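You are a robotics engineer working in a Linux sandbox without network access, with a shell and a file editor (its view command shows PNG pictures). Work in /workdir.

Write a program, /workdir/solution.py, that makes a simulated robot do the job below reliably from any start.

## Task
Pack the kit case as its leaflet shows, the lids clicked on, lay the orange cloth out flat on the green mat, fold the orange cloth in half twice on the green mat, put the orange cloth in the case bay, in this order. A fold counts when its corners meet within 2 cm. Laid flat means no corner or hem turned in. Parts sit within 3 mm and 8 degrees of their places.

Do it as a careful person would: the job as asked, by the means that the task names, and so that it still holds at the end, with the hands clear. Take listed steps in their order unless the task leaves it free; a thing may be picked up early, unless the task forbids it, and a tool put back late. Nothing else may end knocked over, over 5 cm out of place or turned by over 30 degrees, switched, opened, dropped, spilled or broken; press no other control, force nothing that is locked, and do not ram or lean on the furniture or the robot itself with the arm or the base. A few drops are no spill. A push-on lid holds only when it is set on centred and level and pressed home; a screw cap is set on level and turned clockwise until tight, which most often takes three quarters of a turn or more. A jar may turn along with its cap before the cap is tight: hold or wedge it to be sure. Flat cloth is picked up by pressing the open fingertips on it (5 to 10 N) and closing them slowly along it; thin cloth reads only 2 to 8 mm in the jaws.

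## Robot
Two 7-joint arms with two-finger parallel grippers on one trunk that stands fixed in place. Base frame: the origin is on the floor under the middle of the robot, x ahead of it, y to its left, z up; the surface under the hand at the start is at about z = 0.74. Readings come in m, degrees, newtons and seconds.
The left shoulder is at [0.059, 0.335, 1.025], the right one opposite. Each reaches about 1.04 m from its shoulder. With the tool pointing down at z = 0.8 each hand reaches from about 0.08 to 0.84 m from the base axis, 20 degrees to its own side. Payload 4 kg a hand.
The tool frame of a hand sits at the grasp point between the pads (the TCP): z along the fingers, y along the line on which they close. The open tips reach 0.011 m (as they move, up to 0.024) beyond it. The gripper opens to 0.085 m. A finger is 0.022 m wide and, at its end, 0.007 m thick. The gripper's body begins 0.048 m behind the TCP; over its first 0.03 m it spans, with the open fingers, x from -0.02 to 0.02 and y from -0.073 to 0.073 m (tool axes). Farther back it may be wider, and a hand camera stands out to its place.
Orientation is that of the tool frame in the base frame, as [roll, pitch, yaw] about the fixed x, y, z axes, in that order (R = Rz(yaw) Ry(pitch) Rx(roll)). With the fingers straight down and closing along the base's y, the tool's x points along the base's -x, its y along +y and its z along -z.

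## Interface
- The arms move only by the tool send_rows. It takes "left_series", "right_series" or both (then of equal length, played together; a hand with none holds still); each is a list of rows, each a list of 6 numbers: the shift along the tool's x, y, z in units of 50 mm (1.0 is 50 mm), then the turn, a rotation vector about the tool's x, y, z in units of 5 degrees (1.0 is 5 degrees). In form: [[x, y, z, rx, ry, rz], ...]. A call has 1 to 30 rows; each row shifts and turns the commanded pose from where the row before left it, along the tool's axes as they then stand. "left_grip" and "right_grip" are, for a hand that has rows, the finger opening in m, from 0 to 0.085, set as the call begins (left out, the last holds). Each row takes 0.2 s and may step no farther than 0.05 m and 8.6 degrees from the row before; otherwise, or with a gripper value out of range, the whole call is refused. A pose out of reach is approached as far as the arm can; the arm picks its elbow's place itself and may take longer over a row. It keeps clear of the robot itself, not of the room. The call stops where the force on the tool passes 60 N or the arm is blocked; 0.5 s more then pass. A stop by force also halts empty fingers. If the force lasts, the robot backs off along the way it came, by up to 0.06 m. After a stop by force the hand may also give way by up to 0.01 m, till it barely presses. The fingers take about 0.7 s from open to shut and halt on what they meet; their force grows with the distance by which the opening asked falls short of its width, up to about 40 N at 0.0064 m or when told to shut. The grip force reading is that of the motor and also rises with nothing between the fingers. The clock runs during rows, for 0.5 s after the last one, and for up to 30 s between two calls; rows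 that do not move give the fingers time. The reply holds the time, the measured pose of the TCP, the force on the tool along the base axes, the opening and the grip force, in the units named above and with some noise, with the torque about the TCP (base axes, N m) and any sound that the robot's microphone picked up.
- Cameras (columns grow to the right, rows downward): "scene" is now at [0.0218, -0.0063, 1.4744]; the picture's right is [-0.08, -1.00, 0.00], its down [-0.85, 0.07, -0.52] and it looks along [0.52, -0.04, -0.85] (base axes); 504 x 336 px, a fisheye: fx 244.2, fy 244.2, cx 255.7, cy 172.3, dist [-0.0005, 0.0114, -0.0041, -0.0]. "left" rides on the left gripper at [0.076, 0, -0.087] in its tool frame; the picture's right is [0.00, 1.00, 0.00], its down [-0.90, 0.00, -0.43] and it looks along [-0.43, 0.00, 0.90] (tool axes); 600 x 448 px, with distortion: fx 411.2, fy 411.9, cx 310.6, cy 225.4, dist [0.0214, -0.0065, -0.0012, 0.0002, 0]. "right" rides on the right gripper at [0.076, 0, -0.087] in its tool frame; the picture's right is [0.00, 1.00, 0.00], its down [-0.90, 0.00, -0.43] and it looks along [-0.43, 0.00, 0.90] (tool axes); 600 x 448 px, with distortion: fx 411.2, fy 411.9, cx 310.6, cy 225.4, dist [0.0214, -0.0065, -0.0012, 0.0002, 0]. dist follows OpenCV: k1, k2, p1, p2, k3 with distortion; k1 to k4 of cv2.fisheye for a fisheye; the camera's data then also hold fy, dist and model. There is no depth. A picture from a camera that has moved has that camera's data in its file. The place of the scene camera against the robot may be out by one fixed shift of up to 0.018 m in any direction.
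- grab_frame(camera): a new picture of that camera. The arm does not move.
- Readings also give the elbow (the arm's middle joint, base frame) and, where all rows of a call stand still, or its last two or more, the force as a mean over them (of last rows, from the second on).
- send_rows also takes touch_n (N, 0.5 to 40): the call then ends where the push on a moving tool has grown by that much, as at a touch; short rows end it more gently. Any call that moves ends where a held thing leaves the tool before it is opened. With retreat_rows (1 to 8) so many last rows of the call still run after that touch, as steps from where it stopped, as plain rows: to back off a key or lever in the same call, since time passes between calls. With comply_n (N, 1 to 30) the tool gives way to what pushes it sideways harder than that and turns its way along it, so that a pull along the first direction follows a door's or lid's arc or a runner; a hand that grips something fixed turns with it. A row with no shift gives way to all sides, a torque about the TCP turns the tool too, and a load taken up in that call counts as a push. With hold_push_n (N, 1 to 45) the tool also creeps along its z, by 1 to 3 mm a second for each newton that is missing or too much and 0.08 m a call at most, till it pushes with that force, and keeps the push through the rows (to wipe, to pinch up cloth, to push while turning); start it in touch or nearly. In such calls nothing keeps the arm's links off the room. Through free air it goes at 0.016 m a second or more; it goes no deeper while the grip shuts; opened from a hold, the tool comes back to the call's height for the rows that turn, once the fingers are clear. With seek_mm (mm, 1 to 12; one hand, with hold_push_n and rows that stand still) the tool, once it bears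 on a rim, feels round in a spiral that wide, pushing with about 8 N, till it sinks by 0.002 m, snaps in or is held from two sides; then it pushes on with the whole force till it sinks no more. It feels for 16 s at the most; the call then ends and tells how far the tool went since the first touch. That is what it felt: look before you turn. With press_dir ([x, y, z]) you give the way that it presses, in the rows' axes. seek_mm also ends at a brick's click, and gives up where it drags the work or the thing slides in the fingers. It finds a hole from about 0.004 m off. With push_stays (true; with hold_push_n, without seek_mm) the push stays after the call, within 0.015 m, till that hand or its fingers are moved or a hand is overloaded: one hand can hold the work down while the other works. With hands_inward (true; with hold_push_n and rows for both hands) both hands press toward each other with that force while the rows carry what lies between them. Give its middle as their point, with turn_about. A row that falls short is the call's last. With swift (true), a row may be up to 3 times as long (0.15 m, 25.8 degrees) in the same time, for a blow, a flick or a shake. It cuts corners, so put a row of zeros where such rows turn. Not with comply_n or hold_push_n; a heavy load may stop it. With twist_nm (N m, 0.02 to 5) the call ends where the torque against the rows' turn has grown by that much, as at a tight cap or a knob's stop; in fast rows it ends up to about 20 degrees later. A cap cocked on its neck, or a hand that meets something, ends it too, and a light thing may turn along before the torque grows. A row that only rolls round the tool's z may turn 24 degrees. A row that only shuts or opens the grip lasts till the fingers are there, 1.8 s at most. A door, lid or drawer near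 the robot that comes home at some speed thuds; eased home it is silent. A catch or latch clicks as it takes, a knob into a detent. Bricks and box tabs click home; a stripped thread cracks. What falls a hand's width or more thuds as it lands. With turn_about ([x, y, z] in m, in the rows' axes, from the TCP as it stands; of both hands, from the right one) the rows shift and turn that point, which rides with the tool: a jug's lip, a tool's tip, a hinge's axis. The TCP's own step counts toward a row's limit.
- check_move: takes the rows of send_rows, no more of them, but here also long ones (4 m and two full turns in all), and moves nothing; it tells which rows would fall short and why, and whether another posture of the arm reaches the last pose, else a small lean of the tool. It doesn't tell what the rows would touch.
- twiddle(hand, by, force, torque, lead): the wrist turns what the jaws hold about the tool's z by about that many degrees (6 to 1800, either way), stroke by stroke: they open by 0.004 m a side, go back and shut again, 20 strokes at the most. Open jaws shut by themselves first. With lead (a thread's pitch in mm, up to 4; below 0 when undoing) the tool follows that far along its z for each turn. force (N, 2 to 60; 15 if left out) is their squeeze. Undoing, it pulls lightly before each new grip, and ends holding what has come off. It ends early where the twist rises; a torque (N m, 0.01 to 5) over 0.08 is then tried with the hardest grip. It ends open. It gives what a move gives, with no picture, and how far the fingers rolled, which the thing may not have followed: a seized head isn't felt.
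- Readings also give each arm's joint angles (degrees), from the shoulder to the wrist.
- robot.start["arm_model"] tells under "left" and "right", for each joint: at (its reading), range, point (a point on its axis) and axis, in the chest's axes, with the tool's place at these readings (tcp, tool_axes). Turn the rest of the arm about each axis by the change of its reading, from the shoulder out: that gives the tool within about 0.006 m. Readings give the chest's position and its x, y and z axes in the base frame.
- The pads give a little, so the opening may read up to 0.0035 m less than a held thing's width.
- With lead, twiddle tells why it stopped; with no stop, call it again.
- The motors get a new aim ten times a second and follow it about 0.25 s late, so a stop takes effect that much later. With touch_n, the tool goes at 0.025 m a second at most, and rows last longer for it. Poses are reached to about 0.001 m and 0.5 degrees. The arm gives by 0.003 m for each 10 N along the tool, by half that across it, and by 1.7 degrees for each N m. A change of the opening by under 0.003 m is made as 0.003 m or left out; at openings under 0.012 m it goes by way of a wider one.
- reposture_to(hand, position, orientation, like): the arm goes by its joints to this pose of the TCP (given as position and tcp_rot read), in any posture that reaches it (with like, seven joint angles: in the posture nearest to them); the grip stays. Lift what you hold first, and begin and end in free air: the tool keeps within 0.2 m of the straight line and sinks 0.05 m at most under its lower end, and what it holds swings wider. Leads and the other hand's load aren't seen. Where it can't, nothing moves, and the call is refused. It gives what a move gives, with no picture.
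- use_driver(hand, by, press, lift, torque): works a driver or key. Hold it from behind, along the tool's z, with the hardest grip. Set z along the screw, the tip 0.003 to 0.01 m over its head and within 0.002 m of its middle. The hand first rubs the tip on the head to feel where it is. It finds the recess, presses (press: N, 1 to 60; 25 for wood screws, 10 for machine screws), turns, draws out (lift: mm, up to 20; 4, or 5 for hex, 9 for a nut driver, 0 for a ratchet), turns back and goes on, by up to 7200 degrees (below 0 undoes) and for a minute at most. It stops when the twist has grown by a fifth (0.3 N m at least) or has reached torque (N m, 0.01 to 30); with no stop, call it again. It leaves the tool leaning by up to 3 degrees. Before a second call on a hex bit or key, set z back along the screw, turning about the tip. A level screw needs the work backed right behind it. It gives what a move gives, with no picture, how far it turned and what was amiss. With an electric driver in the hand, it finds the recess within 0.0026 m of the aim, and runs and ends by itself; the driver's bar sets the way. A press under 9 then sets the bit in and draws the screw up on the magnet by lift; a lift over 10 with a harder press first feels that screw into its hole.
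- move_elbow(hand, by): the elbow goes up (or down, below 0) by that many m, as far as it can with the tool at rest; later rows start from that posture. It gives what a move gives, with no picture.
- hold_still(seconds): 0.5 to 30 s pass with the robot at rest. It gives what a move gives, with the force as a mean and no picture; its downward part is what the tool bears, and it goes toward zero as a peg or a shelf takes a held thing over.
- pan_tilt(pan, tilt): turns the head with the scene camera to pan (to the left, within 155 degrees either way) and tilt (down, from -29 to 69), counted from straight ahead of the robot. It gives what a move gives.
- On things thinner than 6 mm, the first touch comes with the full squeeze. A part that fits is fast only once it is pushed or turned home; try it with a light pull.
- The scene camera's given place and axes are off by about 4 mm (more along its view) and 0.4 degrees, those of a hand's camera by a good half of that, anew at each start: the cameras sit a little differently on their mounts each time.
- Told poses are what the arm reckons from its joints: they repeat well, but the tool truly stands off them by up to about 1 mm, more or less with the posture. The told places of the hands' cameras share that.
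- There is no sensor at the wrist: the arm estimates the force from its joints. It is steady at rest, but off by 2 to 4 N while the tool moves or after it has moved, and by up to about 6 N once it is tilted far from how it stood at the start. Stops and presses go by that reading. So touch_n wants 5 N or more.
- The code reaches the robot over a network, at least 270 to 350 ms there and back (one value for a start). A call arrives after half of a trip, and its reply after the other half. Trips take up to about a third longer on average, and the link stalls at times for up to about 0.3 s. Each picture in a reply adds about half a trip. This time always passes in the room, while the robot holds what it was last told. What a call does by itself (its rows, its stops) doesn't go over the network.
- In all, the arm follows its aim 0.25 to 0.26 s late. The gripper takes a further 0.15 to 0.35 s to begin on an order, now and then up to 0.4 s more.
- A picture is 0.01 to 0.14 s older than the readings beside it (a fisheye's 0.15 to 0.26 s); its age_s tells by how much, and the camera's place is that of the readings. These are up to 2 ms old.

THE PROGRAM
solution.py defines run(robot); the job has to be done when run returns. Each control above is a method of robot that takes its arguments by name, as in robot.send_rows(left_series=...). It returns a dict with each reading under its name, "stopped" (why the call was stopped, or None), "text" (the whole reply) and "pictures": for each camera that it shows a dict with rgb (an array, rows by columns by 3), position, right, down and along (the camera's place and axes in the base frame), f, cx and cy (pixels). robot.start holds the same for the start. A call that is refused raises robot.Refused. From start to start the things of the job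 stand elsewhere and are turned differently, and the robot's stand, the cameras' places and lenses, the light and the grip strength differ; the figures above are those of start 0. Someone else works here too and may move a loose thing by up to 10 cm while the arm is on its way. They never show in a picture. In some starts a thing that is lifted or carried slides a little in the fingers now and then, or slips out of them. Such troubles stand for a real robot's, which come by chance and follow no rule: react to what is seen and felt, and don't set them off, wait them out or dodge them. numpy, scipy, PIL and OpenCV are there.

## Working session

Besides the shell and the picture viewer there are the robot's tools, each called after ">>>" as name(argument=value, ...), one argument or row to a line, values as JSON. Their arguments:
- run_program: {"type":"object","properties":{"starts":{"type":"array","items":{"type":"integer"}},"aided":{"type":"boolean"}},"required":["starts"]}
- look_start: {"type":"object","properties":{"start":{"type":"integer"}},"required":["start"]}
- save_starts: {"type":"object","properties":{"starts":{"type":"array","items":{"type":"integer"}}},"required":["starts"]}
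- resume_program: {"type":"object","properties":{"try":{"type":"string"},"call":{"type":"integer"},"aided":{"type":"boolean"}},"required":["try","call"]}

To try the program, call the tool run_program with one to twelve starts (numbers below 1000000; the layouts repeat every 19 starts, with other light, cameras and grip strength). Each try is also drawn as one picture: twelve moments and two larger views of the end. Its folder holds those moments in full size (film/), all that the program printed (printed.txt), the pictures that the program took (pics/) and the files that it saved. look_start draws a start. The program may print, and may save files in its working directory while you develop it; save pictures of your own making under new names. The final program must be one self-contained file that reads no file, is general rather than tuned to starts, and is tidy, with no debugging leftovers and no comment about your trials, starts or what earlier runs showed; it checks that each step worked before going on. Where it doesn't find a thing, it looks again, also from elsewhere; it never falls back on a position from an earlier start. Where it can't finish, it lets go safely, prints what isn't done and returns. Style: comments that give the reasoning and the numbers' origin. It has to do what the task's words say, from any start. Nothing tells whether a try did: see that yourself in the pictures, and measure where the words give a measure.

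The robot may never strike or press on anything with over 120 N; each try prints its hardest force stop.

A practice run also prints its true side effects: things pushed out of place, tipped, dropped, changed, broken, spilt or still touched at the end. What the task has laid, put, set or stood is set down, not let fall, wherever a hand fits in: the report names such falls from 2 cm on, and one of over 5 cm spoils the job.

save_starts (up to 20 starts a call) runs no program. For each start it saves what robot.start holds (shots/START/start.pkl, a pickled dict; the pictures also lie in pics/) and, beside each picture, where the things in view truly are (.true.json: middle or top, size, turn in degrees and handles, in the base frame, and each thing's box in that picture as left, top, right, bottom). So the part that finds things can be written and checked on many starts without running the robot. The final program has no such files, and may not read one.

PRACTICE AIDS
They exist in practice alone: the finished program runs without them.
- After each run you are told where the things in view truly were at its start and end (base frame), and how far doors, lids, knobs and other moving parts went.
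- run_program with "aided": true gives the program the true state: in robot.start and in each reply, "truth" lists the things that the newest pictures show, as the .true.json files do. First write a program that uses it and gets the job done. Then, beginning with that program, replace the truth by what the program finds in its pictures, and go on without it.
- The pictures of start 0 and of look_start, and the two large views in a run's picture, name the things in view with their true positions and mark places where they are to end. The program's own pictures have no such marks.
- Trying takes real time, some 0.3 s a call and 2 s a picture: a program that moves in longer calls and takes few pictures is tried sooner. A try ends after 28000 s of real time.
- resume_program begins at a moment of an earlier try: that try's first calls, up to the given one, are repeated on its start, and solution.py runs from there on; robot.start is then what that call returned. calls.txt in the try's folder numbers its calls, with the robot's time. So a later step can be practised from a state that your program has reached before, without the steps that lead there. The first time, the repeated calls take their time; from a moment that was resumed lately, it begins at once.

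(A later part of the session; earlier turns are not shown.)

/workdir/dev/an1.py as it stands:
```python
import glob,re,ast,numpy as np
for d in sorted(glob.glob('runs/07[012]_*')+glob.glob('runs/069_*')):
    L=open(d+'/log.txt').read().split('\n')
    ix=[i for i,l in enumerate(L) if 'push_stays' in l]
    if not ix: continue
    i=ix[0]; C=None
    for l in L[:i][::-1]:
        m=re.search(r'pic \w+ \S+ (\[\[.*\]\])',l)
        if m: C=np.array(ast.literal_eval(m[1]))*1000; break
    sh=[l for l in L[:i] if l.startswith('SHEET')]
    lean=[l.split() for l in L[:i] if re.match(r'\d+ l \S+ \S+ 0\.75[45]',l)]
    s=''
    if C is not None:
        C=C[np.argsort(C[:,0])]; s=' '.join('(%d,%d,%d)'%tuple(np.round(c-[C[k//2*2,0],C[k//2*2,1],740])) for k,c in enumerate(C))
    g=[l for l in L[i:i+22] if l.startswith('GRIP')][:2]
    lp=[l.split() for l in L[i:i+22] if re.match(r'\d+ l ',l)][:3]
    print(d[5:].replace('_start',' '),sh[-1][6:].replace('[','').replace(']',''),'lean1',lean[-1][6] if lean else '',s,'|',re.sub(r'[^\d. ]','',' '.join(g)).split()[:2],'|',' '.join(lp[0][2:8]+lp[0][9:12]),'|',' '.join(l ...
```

View /workdir/runs/072_start202/film.png

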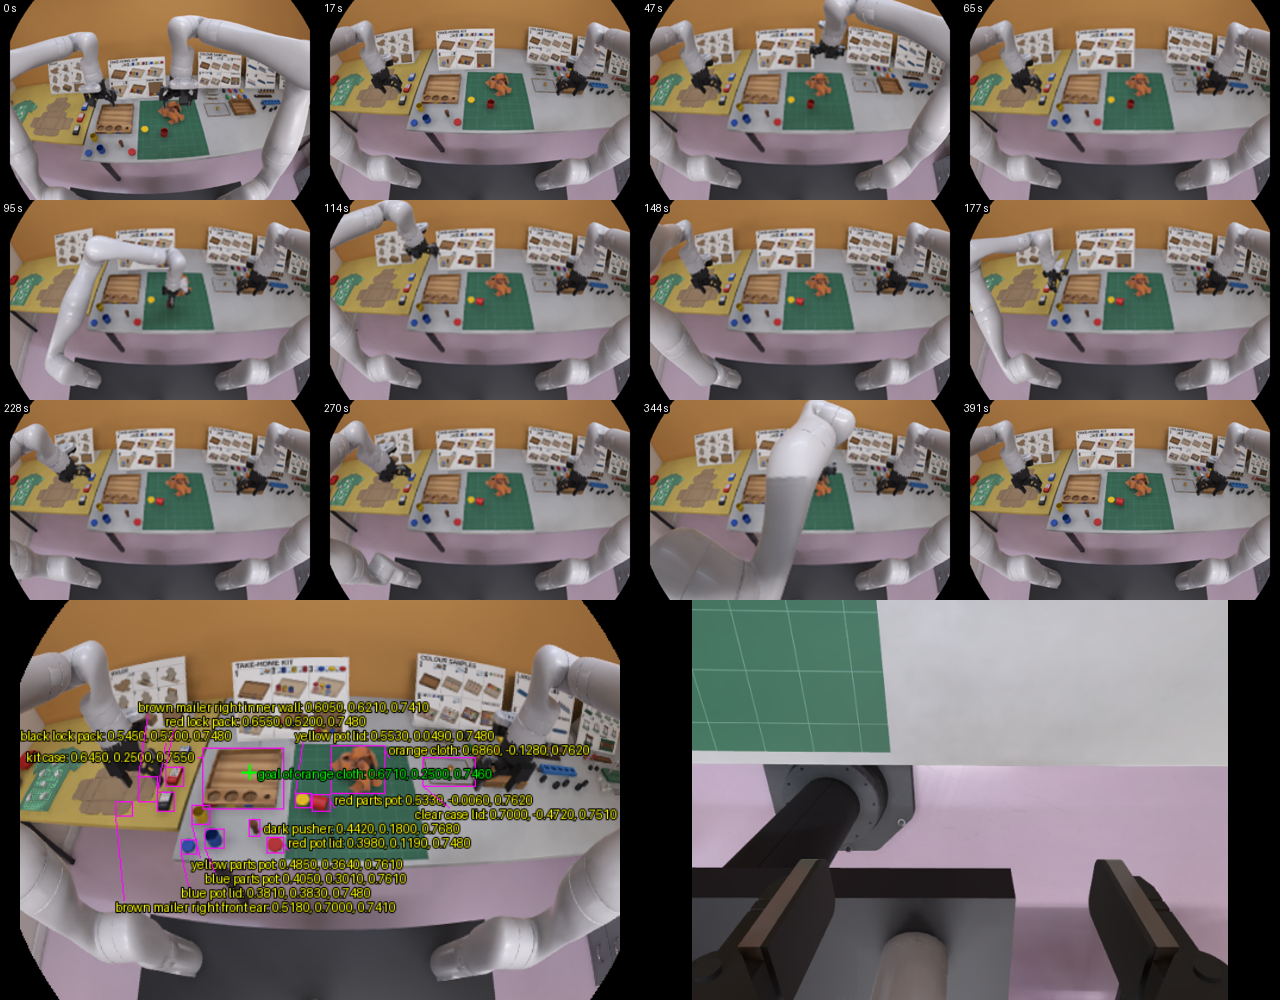

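```bash
cd /workdir && cat src/20_vision.py; cat dev/mock.py
```

```text
# ---------------------------------------------------------------------------------- pictures
# A colour is (hue, half width of its hue band, least saturation), with room for a colour cast.

COLOURS = {'red': (-2, 11, 0.45), 'yellow': (45, 10, 0.55), 'blue': (224, 25, 0.40),
           'green': (148, 35, 0.18), 'cloth': (19, 13, 0.36), 'wood': (24, 16, 0.30),
           'dark': (15, 13, 0.25)}
GRID = 0.05                                 # pitch of the lines printed on the mat
MAT = vec(0.46, 0.41)


def finger_reach(width):
    """How far the fingertips stand beyond the TCP: they swing on 57 mm links."""
    return TIP - 0.057 * (1 - np.cos(np.arcsin((width / 2 - 0.005) / 0.057)))


class View:
    """A picture and its camera.  fix is a shift and a turn of the camera along its own axes."""

    def __init__(self, picture, fix=np.zeros(6)):
        self.rgb = np.ascontiguousarray(picture['rgb'], np.uint8)
        self.told = vec(*picture['position']), np.array(
            [picture[axis] for axis in ('right', 'down', 'along')], float).T
        self.focal = vec(picture['f'], picture.get('fy', picture['f']))
        self.centre = vec(picture['cx'], picture['cy'])
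        self.dist = vec(*picture.get('dist', [0] * 5))
        self.fisheye = picture.get('model') == 'fisheye'
        self.smooth = cv2.GaussianBlur(self.rgb.astype(np.float32) / 255, (0, 0), 0.7)
        self.hue, self.saturation, self.value = cv2.split(
            cv2.cvtColor(self.smooth, cv2.COLOR_RGB2HSV))
        self.clear = np.ones(self.value.shape, np.uint8)
        self.correct(fix)

    def correct(self, fix):
        origin, axes = self.told
        self.origin = origin + axes @ fix[:3]
        self.axes = axes @ Rotation.from_rotvec(fix[3:]).as_matrix()

    def hide_fingers(self, tcp, axes, width):
        """Mark what the hand's own fingers cover: each pad and the links that widen behind it."""
        reach, inner = finger_reach(width), width / 2

        def box(half, across, along):
            return list(itertools.product((-half, half), across, along))

        pad = box(0.012, (inner + 0.0005, inner + 0.009), (reach + 0.001, reach - 0.039))
        knuckle = box(0.014, (inner + 0.006, inner + 0.021), (reach - 0.022, reach - 0.045))
        links = box(0.021, (0.03, inner + 0.04), (-0.045, -0.055))
        for corners, side in itertools.product((pad, pad[2:4] + pad[6:] + knuckle, knuckle + links), (1, -1)):
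            pixels = self.pixels(tcp + vec(*corners) * (1, side, 1) @ axes.T)
            cv2.fillConvexPoly(self.clear, cv2.convexHull(pixels.round().astype(np.int32)), 0)

    def pixels(self, points):
        local = (points - self.origin) @ self.axes
        flat = local[..., :2] / np.maximum(local[..., 2:], 1e-3)
        flat = flat * np.minimum(1, (30 if self.fisheye else 1.6) / (norm(flat)[..., None] + 1e-9))
        x, y = flat[..., 0], flat[..., 1]
        r2 = x * x + y * y + 1e-12
        if self.fisheye:
            angle = np.arctan(np.sqrt(r2))
            bent = angle * np.polyval([*self.dist[3::-1], 1], angle ** 2)
            return flat * (bent / np.sqrt(r2))[..., None] * self.focal + self.centre
        k1, k2, p1, p2, k3 = self.dist
        radial = 1 + r2 * (k1 + r2 * (k2 + r2 * k3))
        return np.stack([x * radial + 2 * p1 * x * y + p2 * (r2 + 2 * x * x),
                         y * radial + 2 * p2 * x * y + p1 * (r2 + 2 * y * y)], -1) \
            * self.focal + self.centre

    def rays(self, pixels):
        """Directions in the camera's own axes."""
        flat = ((np.asarray(pixels, float) - self.centre) / self.focal).reshape(-1, 1, 2)
        straighten = cv2.fisheye.undistortPoints if self.fisheye else cv2.undistortPoints
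        return at_height(straighten(flat, np.eye(3), self.dist).reshape(-1, 2), 1.0)

    def hit(self, rays, z=TABLE):
        """Where rays meet the level z."""
        ways = rays @ self.axes.T
        return self.origin[:2] + ways[:, :2] * ((z - self.origin[2]) / np.minimum(ways[:, 2], -1e-3))[:, None]

    def colour(self, name):
        hue, band, least = COLOURS[name]
        if name == 'cloth':
            band = band + 12 * (self.value > 0.96)      # in glare its red clips, which yellows it
        return ((abs(wrap(self.hue - hue)) < band) & (self.saturation > least)
                & (self.value > 0.08) & (self.clear > 0)).astype(np.uint8)

    def gradients(self):
        """The colour gradient's squares and product, summed over the three channels."""
        soft = cv2.GaussianBlur(self.smooth, (0, 0), 0.7)
        gy, gx = np.gradient(soft, axis=(0, 1)) / (soft.max(2, keepdims=True) + 0.15)
        return np.stack([(gx * gx).sum(2), (gx * gy).sum(2), (gy * gy).sum(2)], -1) \
            * self.clear[..., None]

    def edge(self, pixels, normals):
        """How clear an edge runs across each normal, 0 to 1; grain alone gives about 0.2."""
        nx, ny = normals.T
        weights = np.stack([nx * nx, 2 * nx * ny, ny * ny], -1).astype(np.float32)
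        square = (self.sample(self.gradients, pixels) * weights).sum(-1)
        slope = np.sqrt(np.maximum(square, 0))
        return slope / (slope + 0.025)

    def sees(self, points):
        return self.sample(self.clear, self.pixels(points).reshape(1, -1, 2))[0] > 0.9

    @staticmethod
    def sample(image, pixels):
        """The image at those pixels (an array of rows by columns by 2); zero outside it."""
        return cv2.remap(image.astype(np.float32), pixels.astype(np.float32), None, cv2.INTER_LINEAR)


class Plan:
    """A raster over the bench: rows run along x, columns along y."""

    def __init__(self, low, high, step):
        self.low, self.step = vec(*low), step
        self.xy = np.stack(np.meshgrid(*(np.arange(a, b, step) for a, b in zip(low, high)),
                                       indexing='ij'), -1)

    def of(self, view, image, z=TABLE):
        return view.sample(image, view.pixels(at_height(self.xy, z)))

    def place(self, points):
        """From OpenCV's (column, row) to the base frame."""
        return self.low + self.step * np.asarray(points, float)[..., ::-1]

    def cell(self, xy):
        return ((np.asarray(xy) - self.low) / self.step)[..., ::-1]

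    def disc(self, radius):
        size = 2 * int(round(radius / self.step)) + 1
        return cv2.getStructuringElement(cv2.MORPH_ELLIPSE, (size, size))

    def best(self, score):
        index = np.unravel_index(np.argmax(score), score.shape)
        return self.xy[index], score[index]


def grid_rays(view):
    """Rays through the middles of the mat's pale lines, found as ridges of brightness."""
    mat = cv2.morphologyEx(view.colour('green'), cv2.MORPH_CLOSE, np.ones((5, 5)))
    mat = cv2.erode(mat, np.ones((11, 11)), borderValue=0) > 0
    level = cv2.GaussianBlur(np.log(view.smooth.mean(2) + 0.02), (0, 0), 1.2)
    gy, gx = np.gradient(level)
    (gxy, gxx), gyy = np.gradient(gx), np.gradient(gy, axis=0)
    bend = (gxx + gyy) / 2 - np.hypot((gxx - gyy) / 2, gxy) - 1e-9
    across = 0.5 * np.arctan2(2 * gxy, gxx - gyy) + np.pi / 2
    offset = -(gx * np.cos(across) + gy * np.sin(across)) / bend
    if not mat.any():
        return np.zeros((0, 3))
    rows, columns = np.nonzero(mat & (abs(offset) < 0.6) & (bend < 0.4 * np.percentile(bend[mat], 2)))
    shift = offset[rows, columns, None] * heading(np.degrees(across[rows, columns])).T
    pixels = np.stack([columns, rows], 1) + shift
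    return view.rays(pixels[::max(len(pixels) // 700, 1)])


def calibrate(views):
    """How a hand's camera really sits on its mount.

    The grid lies still while the hand turns, so there is one shift and turn of the camera that
    makes all views agree on it.  The prior is the stated 2 to 3 mm and quarter of a degree.
    """
    rays = [grid_rays(view) for view in views]
    points = np.concatenate([view.hit(r) for view, r in zip(views, rays)])
    if len(points) < 300:
        raise Trouble("the mat's grid is not in view")
    middle = points.mean(0)

    def beat(angle):
        return np.exp(2j * np.pi * turned(points - middle, -angle) / GRID).mean(0)

    angle = max(np.arange(-45, 45, 0.5), key=lambda a: abs(beat(a)).sum())
    guess = np.r_[np.zeros(6), np.angle(beat(angle)) * GRID / 2 / np.pi, np.radians(angle)]

    def misfit(x):
        for view in views:
            view.correct(x[:6])
        seen = np.concatenate([view.hit(r) for view, r in zip(views, rays)])
        off = wrap(turned(seen - middle, -np.degrees(x[8])) - x[6:8], GRID)
        nearest = np.where(abs(off[:, 0]) < abs(off[:, 1]), off[:, 0], off[:, 1])
        return np.r_[nearest, x[:3] * 0.3, x[3:6] * 0.2]

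    room = np.repeat([0.012, 0.02, 0.02], 3)
    bounds = guess - room, guess + room
    for loss, scale in (('soft_l1', 0.001), ('cauchy', 0.0004)):
        guess = least_squares(misfit, guess, bounds=bounds, loss=loss, f_scale=scale, x_scale=0.001).x
    if np.median(abs(misfit(guess))) > 0.001:
        raise Trouble("the views of the mat's grid do not agree")
    return guess[:6]


def strokes(corners, closed=True):
    """A line through the corners as pieces of about 4 mm, each given by its two ends."""
    corners = np.asarray(corners, float)
    pieces = []
    for a, b in list(zip(corners, np.roll(corners, -1, 0)))[:None if closed else -1]:
        stops = np.linspace(a, b, max(round(norm(b - a) / 0.004), 1) + 1)
        pieces += zip(stops, stops[1:])
    return np.array(pieces)


def fit_edges(sights, moved, spans, steps):
    """Move a model till its edges lie on those in the pictures.

    sights pairs each view with the model's strokes in it; moved(points, values) places them.
    All values within the spans are tried, so that no single edge can catch the fit, and then
    twice more on finer steps.  Gives the values and the mean clearness of the edges.
    """
    best, steps = np.zeros(len(spans)), vec(*steps)
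    counts = np.ceil(spans / steps)
    sights = [(view, lines[view.sees(lines.mean(1))]) for view, lines in sights]
    sights = [(view, lines) for view, lines in sights if len(lines)]
    if not sights:
        return best, 0.0
    for _ in range(3):
        trials = np.array(list(itertools.product(*(np.arange(-n, n + 1) for n in counts))))
        total = 0
        for view, lines in sights:
            ends = view.pixels(moved(lines, best))
            middle, run = ends.mean(1), ends[:, 1] - ends[:, 0]
            normals = run[:, ::-1] * (1, -1) / (norm(run)[:, None] + 1e-9)
            rates = [view.pixels(moved(lines, best + step)).mean(1) - middle for step in np.diag(steps)]
            total = total + view.edge(middle + np.tensordot(trials, rates, 1), normals).sum(1)
        best = best + trials[np.argmax(total)] * steps
        steps, counts = steps / 3, [3] * len(steps)
    return best, total.max() / sum(len(lines) for _, lines in sights)


def rectangle(size):
    return np.array([(-1, -1), (1, -1), (1, 1), (-1, 1)]) * size / 2


def find_rectangle(views, colour, size, z, plan, yaws=(0,)):
    """Where a colour fills a rectangle and not the 3 cm round it: middle, yaw and a score to 1."""
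    seen = sum(plan.of(view, view.clear, z) for view in views)
    votes = sum(plan.of(view, view.colour(colour), z) for view in views) - seen / 2
    share = votes / np.maximum(seen, 1)
    reach = int((norm(size) / 2 + 0.045) / plan.step)
    around = np.stack(np.mgrid[-reach:reach + 1, -reach:reach + 1], -1) * plan.step
    found = []
    for yaw in yaws:
        out = (abs(turned(around, -yaw)) - size / 2).max(-1)
        inside, band = out < 0, (out >= 0) & (out < 0.03)
        score = cv2.filter2D(share, -1, inside / inside.sum() - band / band.sum(),
                             borderType=cv2.BORDER_CONSTANT)
        xy, value = plan.best(score)
        found.append((xy, yaw, value))
    return max(found, key=lambda entry: entry[2])


exec(open('/workdir/dev/t.py').read())
class FakeKit:
    def __init__(s,case): s.case=case
    def find_case(s): pass
class Mock:
    class Refused(Exception): pass
    def __init__(s,verbose=False):
        s.F={h:tool_frame(Arms.rest(h)) for h in HANDS}; s.w={h:.085 for h in HANDS}; s.t=0; s.n=0; s.start=s.read(); s.verbose=verbose; s.paths=[]; s.span=.35
    def read(s,stopped=None):
        r={'stopped':stopped,'text':'','clock':s.t}
        for h in HANDS:
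            r[h+'_position']=s.F[h][0]; r[h+'_tcp_rot']=Rotation.from_matrix(s.F[h][1]).as_euler('xyz',degrees=True); r[h+'_grip_width']=max(s.w[h],.0031); r[h+'_contact_force']=[0,0,0]; r[h+'_finger_force']=0; r[h+'_joint angles']=[0]*7
        return r
    def reposture_to(s,**a): return s.read()
    def send_rows(s,**a):
        s.n+=1; stopped=None; N=max(len(a.get(h+'_series',[])) for h in HANDS); assert 1<=N<=30
        for h in HANDS:
            if h+'_grip' in a: s.w[h]=a[h+'_grip']; assert h+'_series' in a
        for k in range(N):
            for h in HANDS:
                if h+'_series' not in a: continue
                r=np.array(a[h+'_series'][k]); assert norm(r[:3])<=1 and norm(r[3:])*5<=8.6,(h,r)
                p,R=s.F[h]; s.F[h]=(p+R@r[:3]*.05,R@Rotation.from_rotvec(r[3:]*5,degrees=True).as_matrix())
                if 'touch_n' in a and (s.F[h][0]+TIP*s.F[h][1][:,2])[2]<.7415: stopped='as much as was asked'
            if 'touch_n' in a and len([h for h in HANDS if h+'_series' in a])==2 and norm(s.F['left'][0]-s.F['right'][0])>s.span: stopped='as much as was asked'; s.span=.2
            s.t+=.2; s.paths.append(dict(s.F))
            if stopped: break
        s.t+=.85
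        return s.read(stopped)
def fake(mat,verbose=True):
    m=Mock(); arms=Arms(m); arms.yaw={h:180.*SIDE[h] for h in HANDS}; eyes=Eyes(arms); eyes.look=lambda c:None
    play=arms.play
    def p(paths,*a,**k):
        r=play(paths,*a,**k)
        if verbose and len(next(iter(paths.values())))>2: print(m.n,round(m.t),len(next(iter(paths.values()))),*[h[0]+' %.3f %.3f %.3f %.0f %.0f %.0f'%tuple(arms.pose(h))+' r%.0f'%yaw_room(h,arms.pose(h)) for h in paths],k or '')
        return r
    arms.play=p
    return m,Cloth(arms,eyes,vec(*mat),FakeKit(Case(vec(*mat)+(.06,.365),0)))
if __name__=='__main__':
    mat=vec(*eval(sys.argv[1])); m,c=fake(mat); e=c.edge
    cs={'left':Corner(mat+(.03,.06),-60,.9,0),'right':Corner(mat+(.1,-.06),110,.9,0)}
    class O:
        def corners(s): return list(cs.values())
    c.outline=lambda *a:O(); m.span=.23
    O.middle=mat-(.03,0); O.points=O.middle+rectangle(CLOTH); O.chord=lambda s,xy,w:(0.005,.09)
    c.spread(dict(cs)); print('turn'); c.turn(O(),-100); c.turn(O(),100); print('drape'); c.drape(O(),25)
    O.halving_line=lambda s,sheet,along:(sheet.xy,along+90)
    if len(sys.argv)>2:
        S=Sheet(vec(c.edge+.215,mat[1]+.01),1.,CLOTH,0); print('f1'); c.fold_once(O(),S)
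        print('f2'); c.fold_again(O(),Sheet(vec(c.edge+.18,mat[1]+.05),bearing(mat)+25,vec(.253,.1755),0)); print('stow'); c.stow(Sheet(vec(c.edge+.15,mat[1]+.06),-89,CLOTH/2,0)); c.put_down()
```

```bash
cd /workdir && sed -i 's/^    print(d/    if len(lp)>1: print(d/; s/07\[012\]_\*/07[12]_*/; s/+glob.glob(.runs\/069_\*.)//' dev/an1.py && python dev/an1.py | tail -19; sed -n '108,157p' runs/072_start206/log.txt | cut -c1-190 | sed 's/ q [-0-9 ]* t / t /'; for s in 208 210 200 204; do echo == $s; awk '/STEP fold_again/{p=1} p' runs/072_start$s/log.txt | sed -n 5,24p | cut -c1-190 | sed 's/ q [-0-9 ]* t / t /'; done
```

```text
071 108 0.507  0.5548 -0.1653 0.5 0.2578 0.1767 0.0043 lean1 -22 (0,0,2) (3,2,1) (0,0,11) (4,2,1) | ['0.0051', '0.0051'] | 0.5575 -0.0956 0.7420 269 -0 -15 -0.7 3.0 11.1 | 0.5586 -0.0975 0.7446 269 -0 -15 0.7 -0.6 10.9 w 0.0136
071 114 0.507  0.5052 -0.2154 0.8 0.2572 0.1773 0.0032 lean1 -26 (0,0,3) (1,0,1) (0,0,23) (12,12,1) | ['0.006', '0.006'] | 0.5061 -0.1450 0.7423 270 -0 -15 -0.8 2.6 11.4 | 0.5055 -0.1476 0.7450 270 -0 -15 -1.9 1.4 11.9 w 0.0153
071 119 0.505  0.6552 -0.1137 0.9 0.2567 0.177  0.0046 lean1 -9 (0,0,5) (0,2,1) (0,0,6) (6,3,1) | ['0.0039', '0.0039'] | 0.6560 -0.0435 0.7413 271 0 -15 -1.6 2.0 12.6 | 0.6560 -0.0450 0.7443 271 0 -15 -2.7 1.3 12.0 w 0.0135
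071 121 0.503  0.5545 -0.165  1.1 0.258  0.1758 0.0057 lean1 -22 (0,0,1) (3,2,1) (0,0,3) (5,1,1) | ['0.0036', '0.0024'] | 0.5559 -0.0963 0.7418 270 -0 -15 -1.8 3.2 10.5 | 0.5557 -0.0980 0.7444 270 0 -15 -0.9 1.6 11.8 w 0.014
071 128 0.506  0.6059 -0.1137 1.1 0.2579 0.1765 0.0038 lean1 -18 (0,0,3) (5,0,1) (0,0,3) (6,0,1) | ['0.0033', '0.0033'] | 0.6090 -0.0450 0.7421 270 0 -15 -1.8 1.8 11.2 | 0.6108 -0.0461 0.7447 270 1 -16 1.1 0.0 11.5 w 0.0129
071 129 0.501  0.5055 -0.1142 1.1 0.2556 0.1763 0.0053 lean1 -35 (0,0,2) (2,-3,3) (0,0,3) (3,1,1) | ['0.0053', '0.0053'] | 0.5073 -0.0445 0.7419 269 -0 -15 -2.9 2.1 12.2 | 0.5069 -0.0456 0.7447 269 -0 -15 -1.9 0.9 11.9 w 0.014
071 130 0.505  0.5053 -0.2141 0.3 0.2574 0.1764 0.0027 lean1 -26 (0,0,1) (5,-1,4) (0,0,1) (1,-2,8) | ['0.0048', '0.0044'] | 0.5081 -0.1442 0.7421 270 0 -15 -0.9 2.4 10.8 | 0.5070 -0.1462 0.7445 270 -0 -15 -1.7 -0.3 12.9 w 0.0123
071 132 0.503  0.6049 -0.1633 1.0 0.2573 0.1759 0.0041 lean1 -13 (0,0,3) (2,0,1) (0,0,5) (4,0,2) | ['0.0032', '0.0027'] | 0.6078 -0.0943 0.7423 270 0 -15 -0.1 2.3 11.4 | 0.6065 -0.0977 0.7449 270 0 -16 -2.5 -1.5 13.2 w 0.0145
072 200 0.508  0.6543 -0.0655 0.6 0.2579 0.1768 0.0046 lean1 -13  | ['0.0027', '0.0027'] | 0.6555 0.0050 0.7418 270 -0 -15 -0.4 0.1 11.0 | 0.6551 0.0038 0.7441 270 -0 -15 -2.1 -1.8 13.2 w 0.011
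072 201 0.509  0.6538 -0.1144 0.4 0.2577 0.1775 0.0035 lean1 -9  | ['0.0051', '0.0048'] | 0.6551 -0.0438 0.7414 270 -0 -15 -2.0 1.1 11.6 | 0.6551 -0.0465 0.7444 270 0 -15 -2.2 0.7 12.4 w 0.0153
072 203 0.505  0.5568 -0.1655 0.6 0.2579 0.1762 0.0049 lean1 -22  | ['0.0044', '0.0044'] | 0.5621 -0.0973 0.7421 268 -0 -15 -0.5 0.5 8.8 | 0.5625 -0.1004 0.7450 268 -1 -15 -0.3 -2.4 12.6 w 0.0121
072 204 0.506  0.6032 -0.1138 0.9 0.2571 0.1768 0.0018 lean1 -18  | ['0.0044', '0.0044'] | 0.6044 -0.0455 0.7428 271 0 -15 -1.3 3.1 11.1 | 0.6042 -0.0481 0.7458 270 1 -15 -3.4 0.6 13.1 w 0.0132
072 205 0.503  0.5061 -0.1153 0.7 0.257  0.1761 0.0031 lean1 -35  | ['0.004', '0.004'] | 0.5093 -0.0450 0.7421 269 -0 -15 -1.5 0.1 11.2 | 0.5094 -0.0470 0.7443 269 -0 -15 -2.3 -0.2 13.9 w 0.0132
072 206 0.507  0.5042 -0.2155 0.9 0.2576 0.177  0.0022 lean1 -26  | ['0.0048', '0.0044'] | 0.5073 -0.1504 0.7415 270 -0 -16 1.2 2.5 10.7 | 0.5078 -0.1531 0.7441 270 0 -16 1.2 -0.8 12.2 w 0.0124
072 207 0.504  0.5034 -0.2154 0.7 0.2565 0.1767 0.0029 lean1 -26  | ['0.0048', '0.0048'] | 0.5045 -0.1450 0.7421 270 -0 -15 -0.3 0.8 11.7 | 0.5052 -0.1472 0.7442 270 0 -15 -0.5 -1.3 11.6 w 0.0128
072 208 0.507  0.6049 -0.162  0.6 0.257  0.1773 0.0041 lean1 -14  | ['0.0053', '0.0027'] | 0.6062 -0.0924 0.7421 271 0 -15 -0.8 4.1 10.0 | 0.6052 -0.0951 0.7449 270 0 -16 -1.3 0.2 12.7 w 0.0144
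072 209 0.512  0.504  -0.2149 0.7 0.2595 0.1776 0.004 lean1 -26  | ['0.0043', '0.0043'] | 0.5057 -0.1465 0.7422 269 -0 -15 -2.0 2.5 11.9 | 0.5062 -0.1493 0.7450 269 0 -15 -1.3 -1.6 12.3 w 0.0115
072 210 0.5  0.6053 -0.1646 1.3 0.2565 0.1755 0.0051 lean1 -13  | ['0.0028', '0.0028'] | 0.6078 -0.0946 0.7418 270 0 -15 -1.1 1.3 11.7 | 0.6066 -0.0977 0.7444 270 0 -15 -2.1 -0.1 12.4 w 0.014
072 211 0.505  0.5569 -0.1143 0.8 0.2566 0.1769 0.0039 lean1 -27  | ['0.0044', '0.0044'] | 0.5597 -0.0445 0.7416 269 -0 -15 -3.8 3.9 11.5 | 0.5598 -0.0461 0.7440 269 -0 -15 -3.1 0.5 12.2 w 0.012
102 l 0.5056 0.2537 0.8595 90 0 0 F 2.7 -0.2 -3.0 w 0.0852 0.0 t 202.4 294  
103 pic left 130_left
KIT seated ('red', 'lid') True
104 l 0.3299 0.1836 0.8401 90 0 0 F 3.8 -0.3 -1.1 w 0.0624 0.0 t 205.1 298  
105 pic left 132_left
106 l 0.3302 0.1842 0.7813 90 -0 -0 F 1.0 0.0 -0.7 w 0.0624 0.1 t 207.3 302  
107 l 0.3303 0.1842 0.7454 90 0 0 F 1.6 -1.3 0.7 w 0.0624 0.1 t 209.8 304 {'touch_n': 7} 
108 l 0.3303 0.1842 0.7455 90 0 0 F 1.6 -1.3 0.6 w 0.0352 0.2 t 211.7 306  
109 pic left 137_left
TROUBLE Looking again, because the yellow lid is not in the jaws.
110 l 0.3303 0.1841 0.7455 90 0 0 F 1.7 -1.3 0.8 w 0.0624 0.1 t 213.9 310  
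111 l 0.3305 0.1840 0.8502 90 1 -0 F 1.2 -1.5 -2.4 w 0.0624 0.1 t 215.3 312  
112 l 0.5066 0.1930 0.8594 90 -0 0 F 2.0 -1.1 -0.5 w 0.0852 0.1 t 217.4 314  
113 pic left 141_left
KIT seated ('yellow', 'lid') False
114 l 0.5064 0.1933 0.8807 90 -0 0 F 2.0 -1.4 -2.6 w 0.0852 0.1 t 219.1 317  
115 l 0.3994 0.4004 0.9987 181 -0 -0 F 2.5 -2.3 -3.1 w 0.0852 0.1 t 222.3 321  
116 l 0.4001 0.3997 0.9995 180 -0 0 F 3.5 0.1 -3.1 w 0.0852 0.1 t 225.8 324 {'hand': 'left'} 
117 l 0.5233 0.1496 1.0618 180 25 -0 F 0.4 1.0 -2.5 w 0.0852 0.0 t 228.6 327  
118 pic left 147_left
119 l 0.3934 0.2401 1.0601 180 25 0 F 1.7 -0.6 -2.0 w 0.0852 0.0 t 231.1 331  
120 pic left 149_left
121 l 0.3939 0.0385 1.0595 180 25 0 F 1.9 0.8 -2.8 w 0.0852 0.1 t 233.8 335  
122 pic left 151_left
123 l 0.3924 -0.1608 1.0605 180 25 -0 F 1.4 -0.9 -1.6 w 0.0852 0.0 t 236.2 338  
124 pic left 153_left
125 l 0.3366 0.1307 0.8398 90 0 -0 F 3.7 -0.2 -1.9 w 0.0624 0.0 t 242.2 347  
126 pic left 156_left
127 l 0.3339 0.1312 0.7804 90 -0 0 F 1.8 -0.1 -2.1 w 0.0624 0.1 t 244.2 351  
128 l 0.3353 0.1311 0.7477 90 0 -0 F 2.4 -1.8 -1.0 w 0.0624 0.1 t 246.7 354 {'touch_n': 7} 
129 l 0.3353 0.1311 0.7479 90 0 -0 F 2.1 -1.9 -1.0 w 0.0435 43.8 t 249.0 357  
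130 pic left 160_left
131 l 0.3353 0.1308 0.8496 90 0 -0 F 1.9 -1.1 -4.3 w 0.0435 43.8 t 251.1 361  
132 l 0.5069 0.2029 0.8509 90 -0 0 F 2.5 0.8 -0.8 w 0.0435 44.0 t 253.3 365  
133 pic left 163_left
134 l 0.5069 0.1724 0.8144 65 -6 -13 F 2.1 1.6 0.8 w 0.0435 43.2 t 256.3 371  
135 l 0.5072 0.1727 0.7980 65 -6 -13 F 1.6 -0.5 -0.7 w 0.0435 44.0 t 257.7 374  
136 l 0.5071 0.1705 0.7921 90 0 -15 F 1.9 -0.8 6.4 w 0.0435 44.0 t 262.5 383 {'touch_n': 12} 
137 l 0.5074 0.1699 0.7909 90 0 -15 F -2.2 5.8 23.3 w 0.0435 44.3 t 264.6 387 {'hold_push_n': 25} 
KIT insert ('yellow', 'lid') (np.True_, False)
138 l 0.5071 0.1699 0.7926 90 0 -15 F 2.1 -0.4 -1.2 w 0.0564 0.0 t 267.2 391  
139 l 0.5069 0.1699 0.8362 90 -0 -15 F 1.9 -0.3 -2.3 w 0.0564 0.0 t 268.6 393  
140 l 0.5061 0.1737 0.8232 90 0 -0 F 4.0 -0.5 0.1 w 0.0068 0.0 t 270.2 394  
141 l 0.5068 0.1737 0.7997 90 -0 0 F 3.2 -0.9 0.3 w 0.0068 0.0 t 272.6 398 {'touch_n': 6} ['heard: snap', "stopped in row 7 (left hand): the force on the tool change
142 l 0.5074 0.1730 0.7988 90 0 0 F -3.7 3.3 26.8 w 0.0065 0.2 t 275.0 401 {'hold_push_n': 30} 
143 l 0.5068 0.1738 0.8349 90 0 0 F 3.2 1.0 -3.8 w 0.006 0.0 t 276.2 403  
KIT press ('yellow', 'lid') True
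144 l 0.5053 0.1933 0.8598 90 -0 0 F 1.9 -2.6 -2.3 w 0.0852 0.1 t 278.0 404  
145 pic left 177_left
KIT seated ('yellow', 'lid') True
== 208
343 r 0.6047 -0.2339 0.8004 -270 -0 4 F 0.0 -0.2 -1.6 w 0.0464 0.1 t 699.8 1475  
344 l 0.6040 -0.0892 0.7597 271 0 -15 F 1.0 2.4 0.7 w 0.0464 0.0 t 701.1 1476  
344 r 0.6054 -0.2335 0.7605 -270 -0 4 F 0.5 0.1 -0.2 w 0.0464 0.2 t 701.1 1476  
345 l 0.6039 -0.0891 0.7428 271 0 -15 F 0.3 2.3 0.2 w 0.0464 0.1 t 703.0 1481 {'touch_n': 5} ["stopped in row 5 (left hand): the force on the tool changed by as much
346 r 0.6055 -0.2341 0.7402 -270 -0 4 F 0.6 -0.4 -0.2 w 0.0464 0.5 t 705.1 1490 {'touch_n': 5} ["stopped in row 7 (right hand): the force on the tool changed by as m
347 l 0.6055 -0.0917 0.7421 271 0 -15 F -0.1 3.2 9.0 w 0.0471 2.0 t 706.6 1495 {'hold_push_n': 12} 
347 r 0.6067 -0.2340 0.7394 -270 -0 4 F -1.7 -1.3 12.5 w 0.0475 3.1 t 706.6 1495 {'hold_push_n': 12} 
348 r 0.6076 -0.2329 0.7425 -270 0 4 F -2.0 -0.4 12.2 w 0.0133 1.6 t 709.4 1506 {'hold_push_n': 12} 
349 r 0.6051 -0.2337 0.7446 -270 -0 4 F 0.3 -0.1 -1.4 w 0.0129 0.1 t 711.1 1514  
350 r 0.6046 -0.2334 0.7453 -270 -0 4 F 0.5 -0.6 -1.4 w 0.0042 24.9 t 713.1 1525  
351 r 0.6045 -0.2334 0.7452 -270 -0 4 F 0.4 -0.5 -1.5 w 0.0042 24.9 t 714.4 1532  
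GRIP squeeze [('r', 0.0042)]
352 l 0.6062 -0.0924 0.7421 271 0 -15 F -0.8 4.1 10.0 w 0.0471 2.5 t 715.7 1539 {'hold_push_n': 12, 'push_stays': True} ['left_still pressing with: 12']
353 r 0.6044 -0.2207 0.7896 -270 -0 4 F -0.8 -0.8 -1.2 w 0.0042 24.6 t 717.4 1553  ['left_still pressing with: 12']
354 l 0.6052 -0.0951 0.7449 270 0 -16 F -1.3 0.2 12.7 w 0.0144 1.9 t 719.6 1572 {'hold_push_n': 12} 
355 l 0.6041 -0.0912 0.7451 271 0 -15 F 1.6 2.1 -0.3 w 0.0141 0.2 t 721.3 1585  
356 l 0.6040 -0.0911 0.7456 271 0 -15 F 1.4 1.6 -0.6 w 0.0053 3.0 t 727.3 1634  
357 l 0.6040 -0.0911 0.7456 271 0 -15 F 1.5 1.5 -0.4 w 0.0053 3.5 t 728.6 1647  
358 l 0.6040 -0.0911 0.7456 271 0 -15 F 1.4 1.4 -0.4 w 0.0053 3.0 t 729.9 1659  
359 l 0.6040 -0.0911 0.7456 271 0 -15 F 1.3 1.2 -0.6 w 0.0053 3.4 t 731.2 1672  
== 210
378 r 0.6059 -0.2351 0.7997 -270 0 4 F -0.3 -0.7 0.2 w 0.0459 0.0 t 775.8 1852  
379 l 0.6051 -0.0921 0.7608 270 -0 -15 F 0.6 1.2 1.2 w 0.0465 0.1 t 777.0 1853  
379 r 0.6052 -0.2352 0.7603 -270 -0 4 F -0.5 0.6 0.3 w 0.0459 0.0 t 777.0 1853  
380 l 0.6061 -0.0926 0.7427 270 0 -15 F 0.0 0.7 2.5 w 0.0465 0.7 t 779.0 1860 {'touch_n': 5} ["stopped in row 6 (left hand): the force on the tool changed by as much
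381 r 0.6059 -0.2350 0.7404 -270 -0 4 F -1.0 -0.8 2.6 w 0.0459 0.3 t 781.1 1868 {'touch_n': 5} ["stopped in row 7 (right hand): the force on the tool changed by as m
382 l 0.6073 -0.0939 0.7420 270 0 -15 F -0.8 1.3 9.9 w 0.0468 2.2 t 782.5 1874 {'hold_push_n': 12} 
382 r 0.6063 -0.2349 0.7399 -270 0 4 F -2.2 -1.5 11.1 w 0.0465 2.0 t 782.5 1874 {'hold_push_n': 12} 
383 r 0.6076 -0.2339 0.7424 -270 0 4 F -1.0 -0.3 11.8 w 0.0132 2.0 t 784.9 1883 {'hold_push_n': 12} 
384 r 0.6055 -0.2345 0.7466 -270 -0 4 F 0.5 -0.2 0.4 w 0.0123 0.1 t 786.5 1890  
385 r 0.6052 -0.2344 0.7469 -270 -0 4 F 0.5 -0.1 0.3 w 0.0045 23.0 t 788.7 1901  
386 r 0.6051 -0.2344 0.7468 -270 -0 4 F 0.5 -0.2 0.3 w 0.0045 22.1 t 789.9 1908  
GRIP squeeze [('r', 0.0045)]
387 l 0.6078 -0.0946 0.7418 270 0 -15 F -1.1 1.3 11.7 w 0.0473 2.0 t 791.1 1919 {'hold_push_n': 12, 'push_stays': True} ['left_still pressing with: 12']
388 r 0.6055 -0.2216 0.7918 -270 -0 4 F 0.4 -0.5 -0.1 w 0.0045 22.6 t 792.8 1927  ['left_still pressing with: 12']
389 l 0.6066 -0.0977 0.7444 270 0 -15 F -2.1 -0.1 12.4 w 0.014 1.7 t 795.0 1938 {'hold_push_n': 12} 
390 l 0.6063 -0.0943 0.7455 270 0 -15 F 1.0 0.5 0.7 w 0.0132 0.0 t 796.6 1949  
391 l 0.6064 -0.0944 0.7457 270 0 -15 F 1.0 0.4 0.8 w 0.0028 6.5 t 802.6 1996  
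392 l 0.6064 -0.0944 0.7457 270 0 -15 F 1.0 0.5 0.9 w 0.0028 7.1 t 803.8 2007  
393 l 0.6064 -0.0944 0.7457 270 0 -15 F 0.8 0.4 0.8 w 0.0028 6.2 t 805.0 2022  
394 l 0.6064 -0.0944 0.7457 270 0 -15 F 1.0 0.5 0.9 w 0.0028 6.6 t 806.2 2032  
== 200
322 r 0.6535 -0.1364 0.7990 -270 -0 4 F 0.6 0.0 -1.0 w 0.046 0.0 t 669.6 1464  
323 l 0.6546 0.0063 0.7609 270 0 -15 F 0.6 -0.5 2.3 w 0.0464 0.1 t 670.8 1465  
323 r 0.6554 -0.1376 0.7605 -270 0 4 F -0.3 0.4 0.4 w 0.046 0.0 t 670.8 1465  
324 l 0.6539 0.0066 0.7420 270 0 -15 F 0.5 1.0 2.9 w 0.0464 0.2 t 673.0 1471 {'touch_n': 5} ["stopped in row 7 (left hand): the force on the tool changed by as much 
325 r 0.6553 -0.1366 0.7401 -270 0 4 F -0.1 0.6 0.6 w 0.046 0.3 t 675.2 1477 {'touch_n': 5} ["stopped in row 7 (right hand): the force on the tool changed by as much
326 l 0.6552 0.0060 0.7414 270 0 -15 F -1.0 1.2 9.4 w 0.0467 1.9 t 676.6 1482 {'hold_push_n': 12} 
326 r 0.6563 -0.1364 0.7395 -270 0 4 F -2.3 -0.2 12.1 w 0.0471 2.4 t 676.6 1482 {'hold_push_n': 12} 
327 r 0.6580 -0.1349 0.7424 -270 0 4 F 0.0 2.0 11.8 w 0.0125 0.9 t 678.9 1491 {'hold_push_n': 12} 
328 r 0.6544 -0.1368 0.7436 -270 -0 4 F 0.7 1.2 -1.3 w 0.0122 0.0 t 680.5 1497  
329 r 0.6548 -0.1365 0.7438 -270 -0 4 F 0.4 0.8 -0.1 w 0.0042 26.6 t 682.4 1506  
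GRIP squeeze [('r', 0.0042)]
330 l 0.6555 0.0050 0.7418 270 -0 -15 F -0.4 0.1 11.0 w 0.0456 2.2 t 684.4 1514 {'hold_push_n': 12, 'push_stays': True} ['left_still pressing with: 12']
331 r 0.6549 -0.1230 0.7893 -270 -0 4 F -0.4 -0.3 -1.4 w 0.0042 26.6 t 686.0 1521  ['left_still pressing with: 12']
332 l 0.6551 0.0038 0.7441 270 -0 -15 F -2.1 -1.8 13.2 w 0.011 1.7 t 688.7 1532 {'hold_push_n': 12} 
333 l 0.6540 0.0060 0.7458 270 -0 -15 F 0.6 -1.4 1.4 w 0.0106 0.1 t 690.3 1539  
334 l 0.6541 0.0059 0.7461 270 0 -15 F 0.4 -1.3 1.4 w 0.0027 3.9 t 696.3 1563  
335 l 0.6541 0.0059 0.7461 270 0 -15 F 0.5 -1.4 1.4 w 0.0027 3.8 t 697.6 1568  
336 l 0.6541 0.0059 0.7461 270 0 -15 F 0.5 -1.3 1.4 w 0.0027 4.2 t 698.8 1573  
337 l 0.6541 0.0059 0.7461 270 0 -15 F 0.5 -1.4 1.3 w 0.0027 3.9 t 700.1 1578  
GRIP squeeze [('l', 0.0027)]
== 204
309 r 0.6035 -0.1858 0.7998 -270 -0 4 F 0.7 -1.2 3.6 w 0.0464 0.2 t 651.2 1359  
310 l 0.6027 -0.0421 0.7595 271 0 -15 F 0.1 -0.6 0.4 w 0.046 0.0 t 652.5 1361  
310 r 0.6044 -0.1860 0.7600 -269 -0 4 F 1.5 -0.5 1.4 w 0.0464 0.2 t 652.5 1361  
311 l 0.6027 -0.0423 0.7436 271 0 -15 F 0.1 1.0 -0.1 w 0.046 0.4 t 654.6 1365 {'touch_n': 5} ["stopped in row 6 (left hand): the force on the tool changed by as muc
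312 r 0.6046 -0.1851 0.7405 -269 -0 4 F -0.6 -1.0 4.6 w 0.0464 0.3 t 656.8 1371 {'touch_n': 5} ["stopped in row 7 (right hand): the force on the tool changed by as m
313 l 0.6045 -0.0454 0.7429 271 0 -15 F -1.3 3.2 10.7 w 0.0468 2.4 t 658.3 1375 {'hold_push_n': 12} 
313 r 0.6048 -0.1851 0.7402 -269 0 4 F -1.2 -1.3 10.9 w 0.0464 1.0 t 658.3 1375 {'hold_push_n': 12} 
314 r 0.6052 -0.1848 0.7429 -269 0 4 F -2.3 -0.3 12.6 w 0.0137 2.5 t 660.9 1384 {'hold_push_n': 12} 
315 r 0.6043 -0.1853 0.7489 -269 0 4 F 1.1 -1.0 1.9 w 0.0128 0.0 t 662.6 1389  
316 r 0.6043 -0.1851 0.7485 -269 0 4 F 0.0 -0.4 1.5 w 0.0061 8.3 t 668.7 1411  
317 r 0.6043 -0.1851 0.7485 -269 0 4 F 0.1 -0.5 1.5 w 0.0061 8.1 t 670.0 1417  
GRIP squeeze [('r', 0.0061)]
318 l 0.6044 -0.0455 0.7428 271 0 -15 F -1.3 3.1 11.1 w 0.0468 2.8 t 671.2 1423 {'hold_push_n': 12, 'push_stays': True} ['left_still pressing with: 12']
319 r 0.6043 -0.1718 0.7943 -269 -0 4 F 0.8 -0.7 2.7 w 0.0061 8.6 t 673.1 1433  ['left_still pressing with: 12']
320 l 0.6042 -0.0481 0.7458 270 1 -15 F -3.4 0.6 13.1 w 0.0132 2.3 t 675.4 1446 {'hold_push_n': 12} 
321 l 0.6029 -0.0444 0.7463 270 0 -15 F -0.1 -1.0 0.6 w 0.0124 0.4 t 677.0 1453  
322 l 0.6029 -0.0443 0.7465 270 0 -15 F -0.3 -0.5 0.0 w 0.0044 5.0 t 683.1 1476  
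323 l 0.6029 -0.0443 0.7465 270 0 -15 F -0.3 -0.5 -0.1 w 0.0044 4.5 t 684.3 1480  
324 l 0.6029 -0.0443 0.7465 270 0 -15 F -0.3 -0.4 0.0 w 0.0044 4.4 t 685.5 1485  
325 l 0.6029 -0.0443 0.7465 270 0 -15 F -0.2 -0.4 0.1 w 0.0044 4.1 t 686.9 1490  
```

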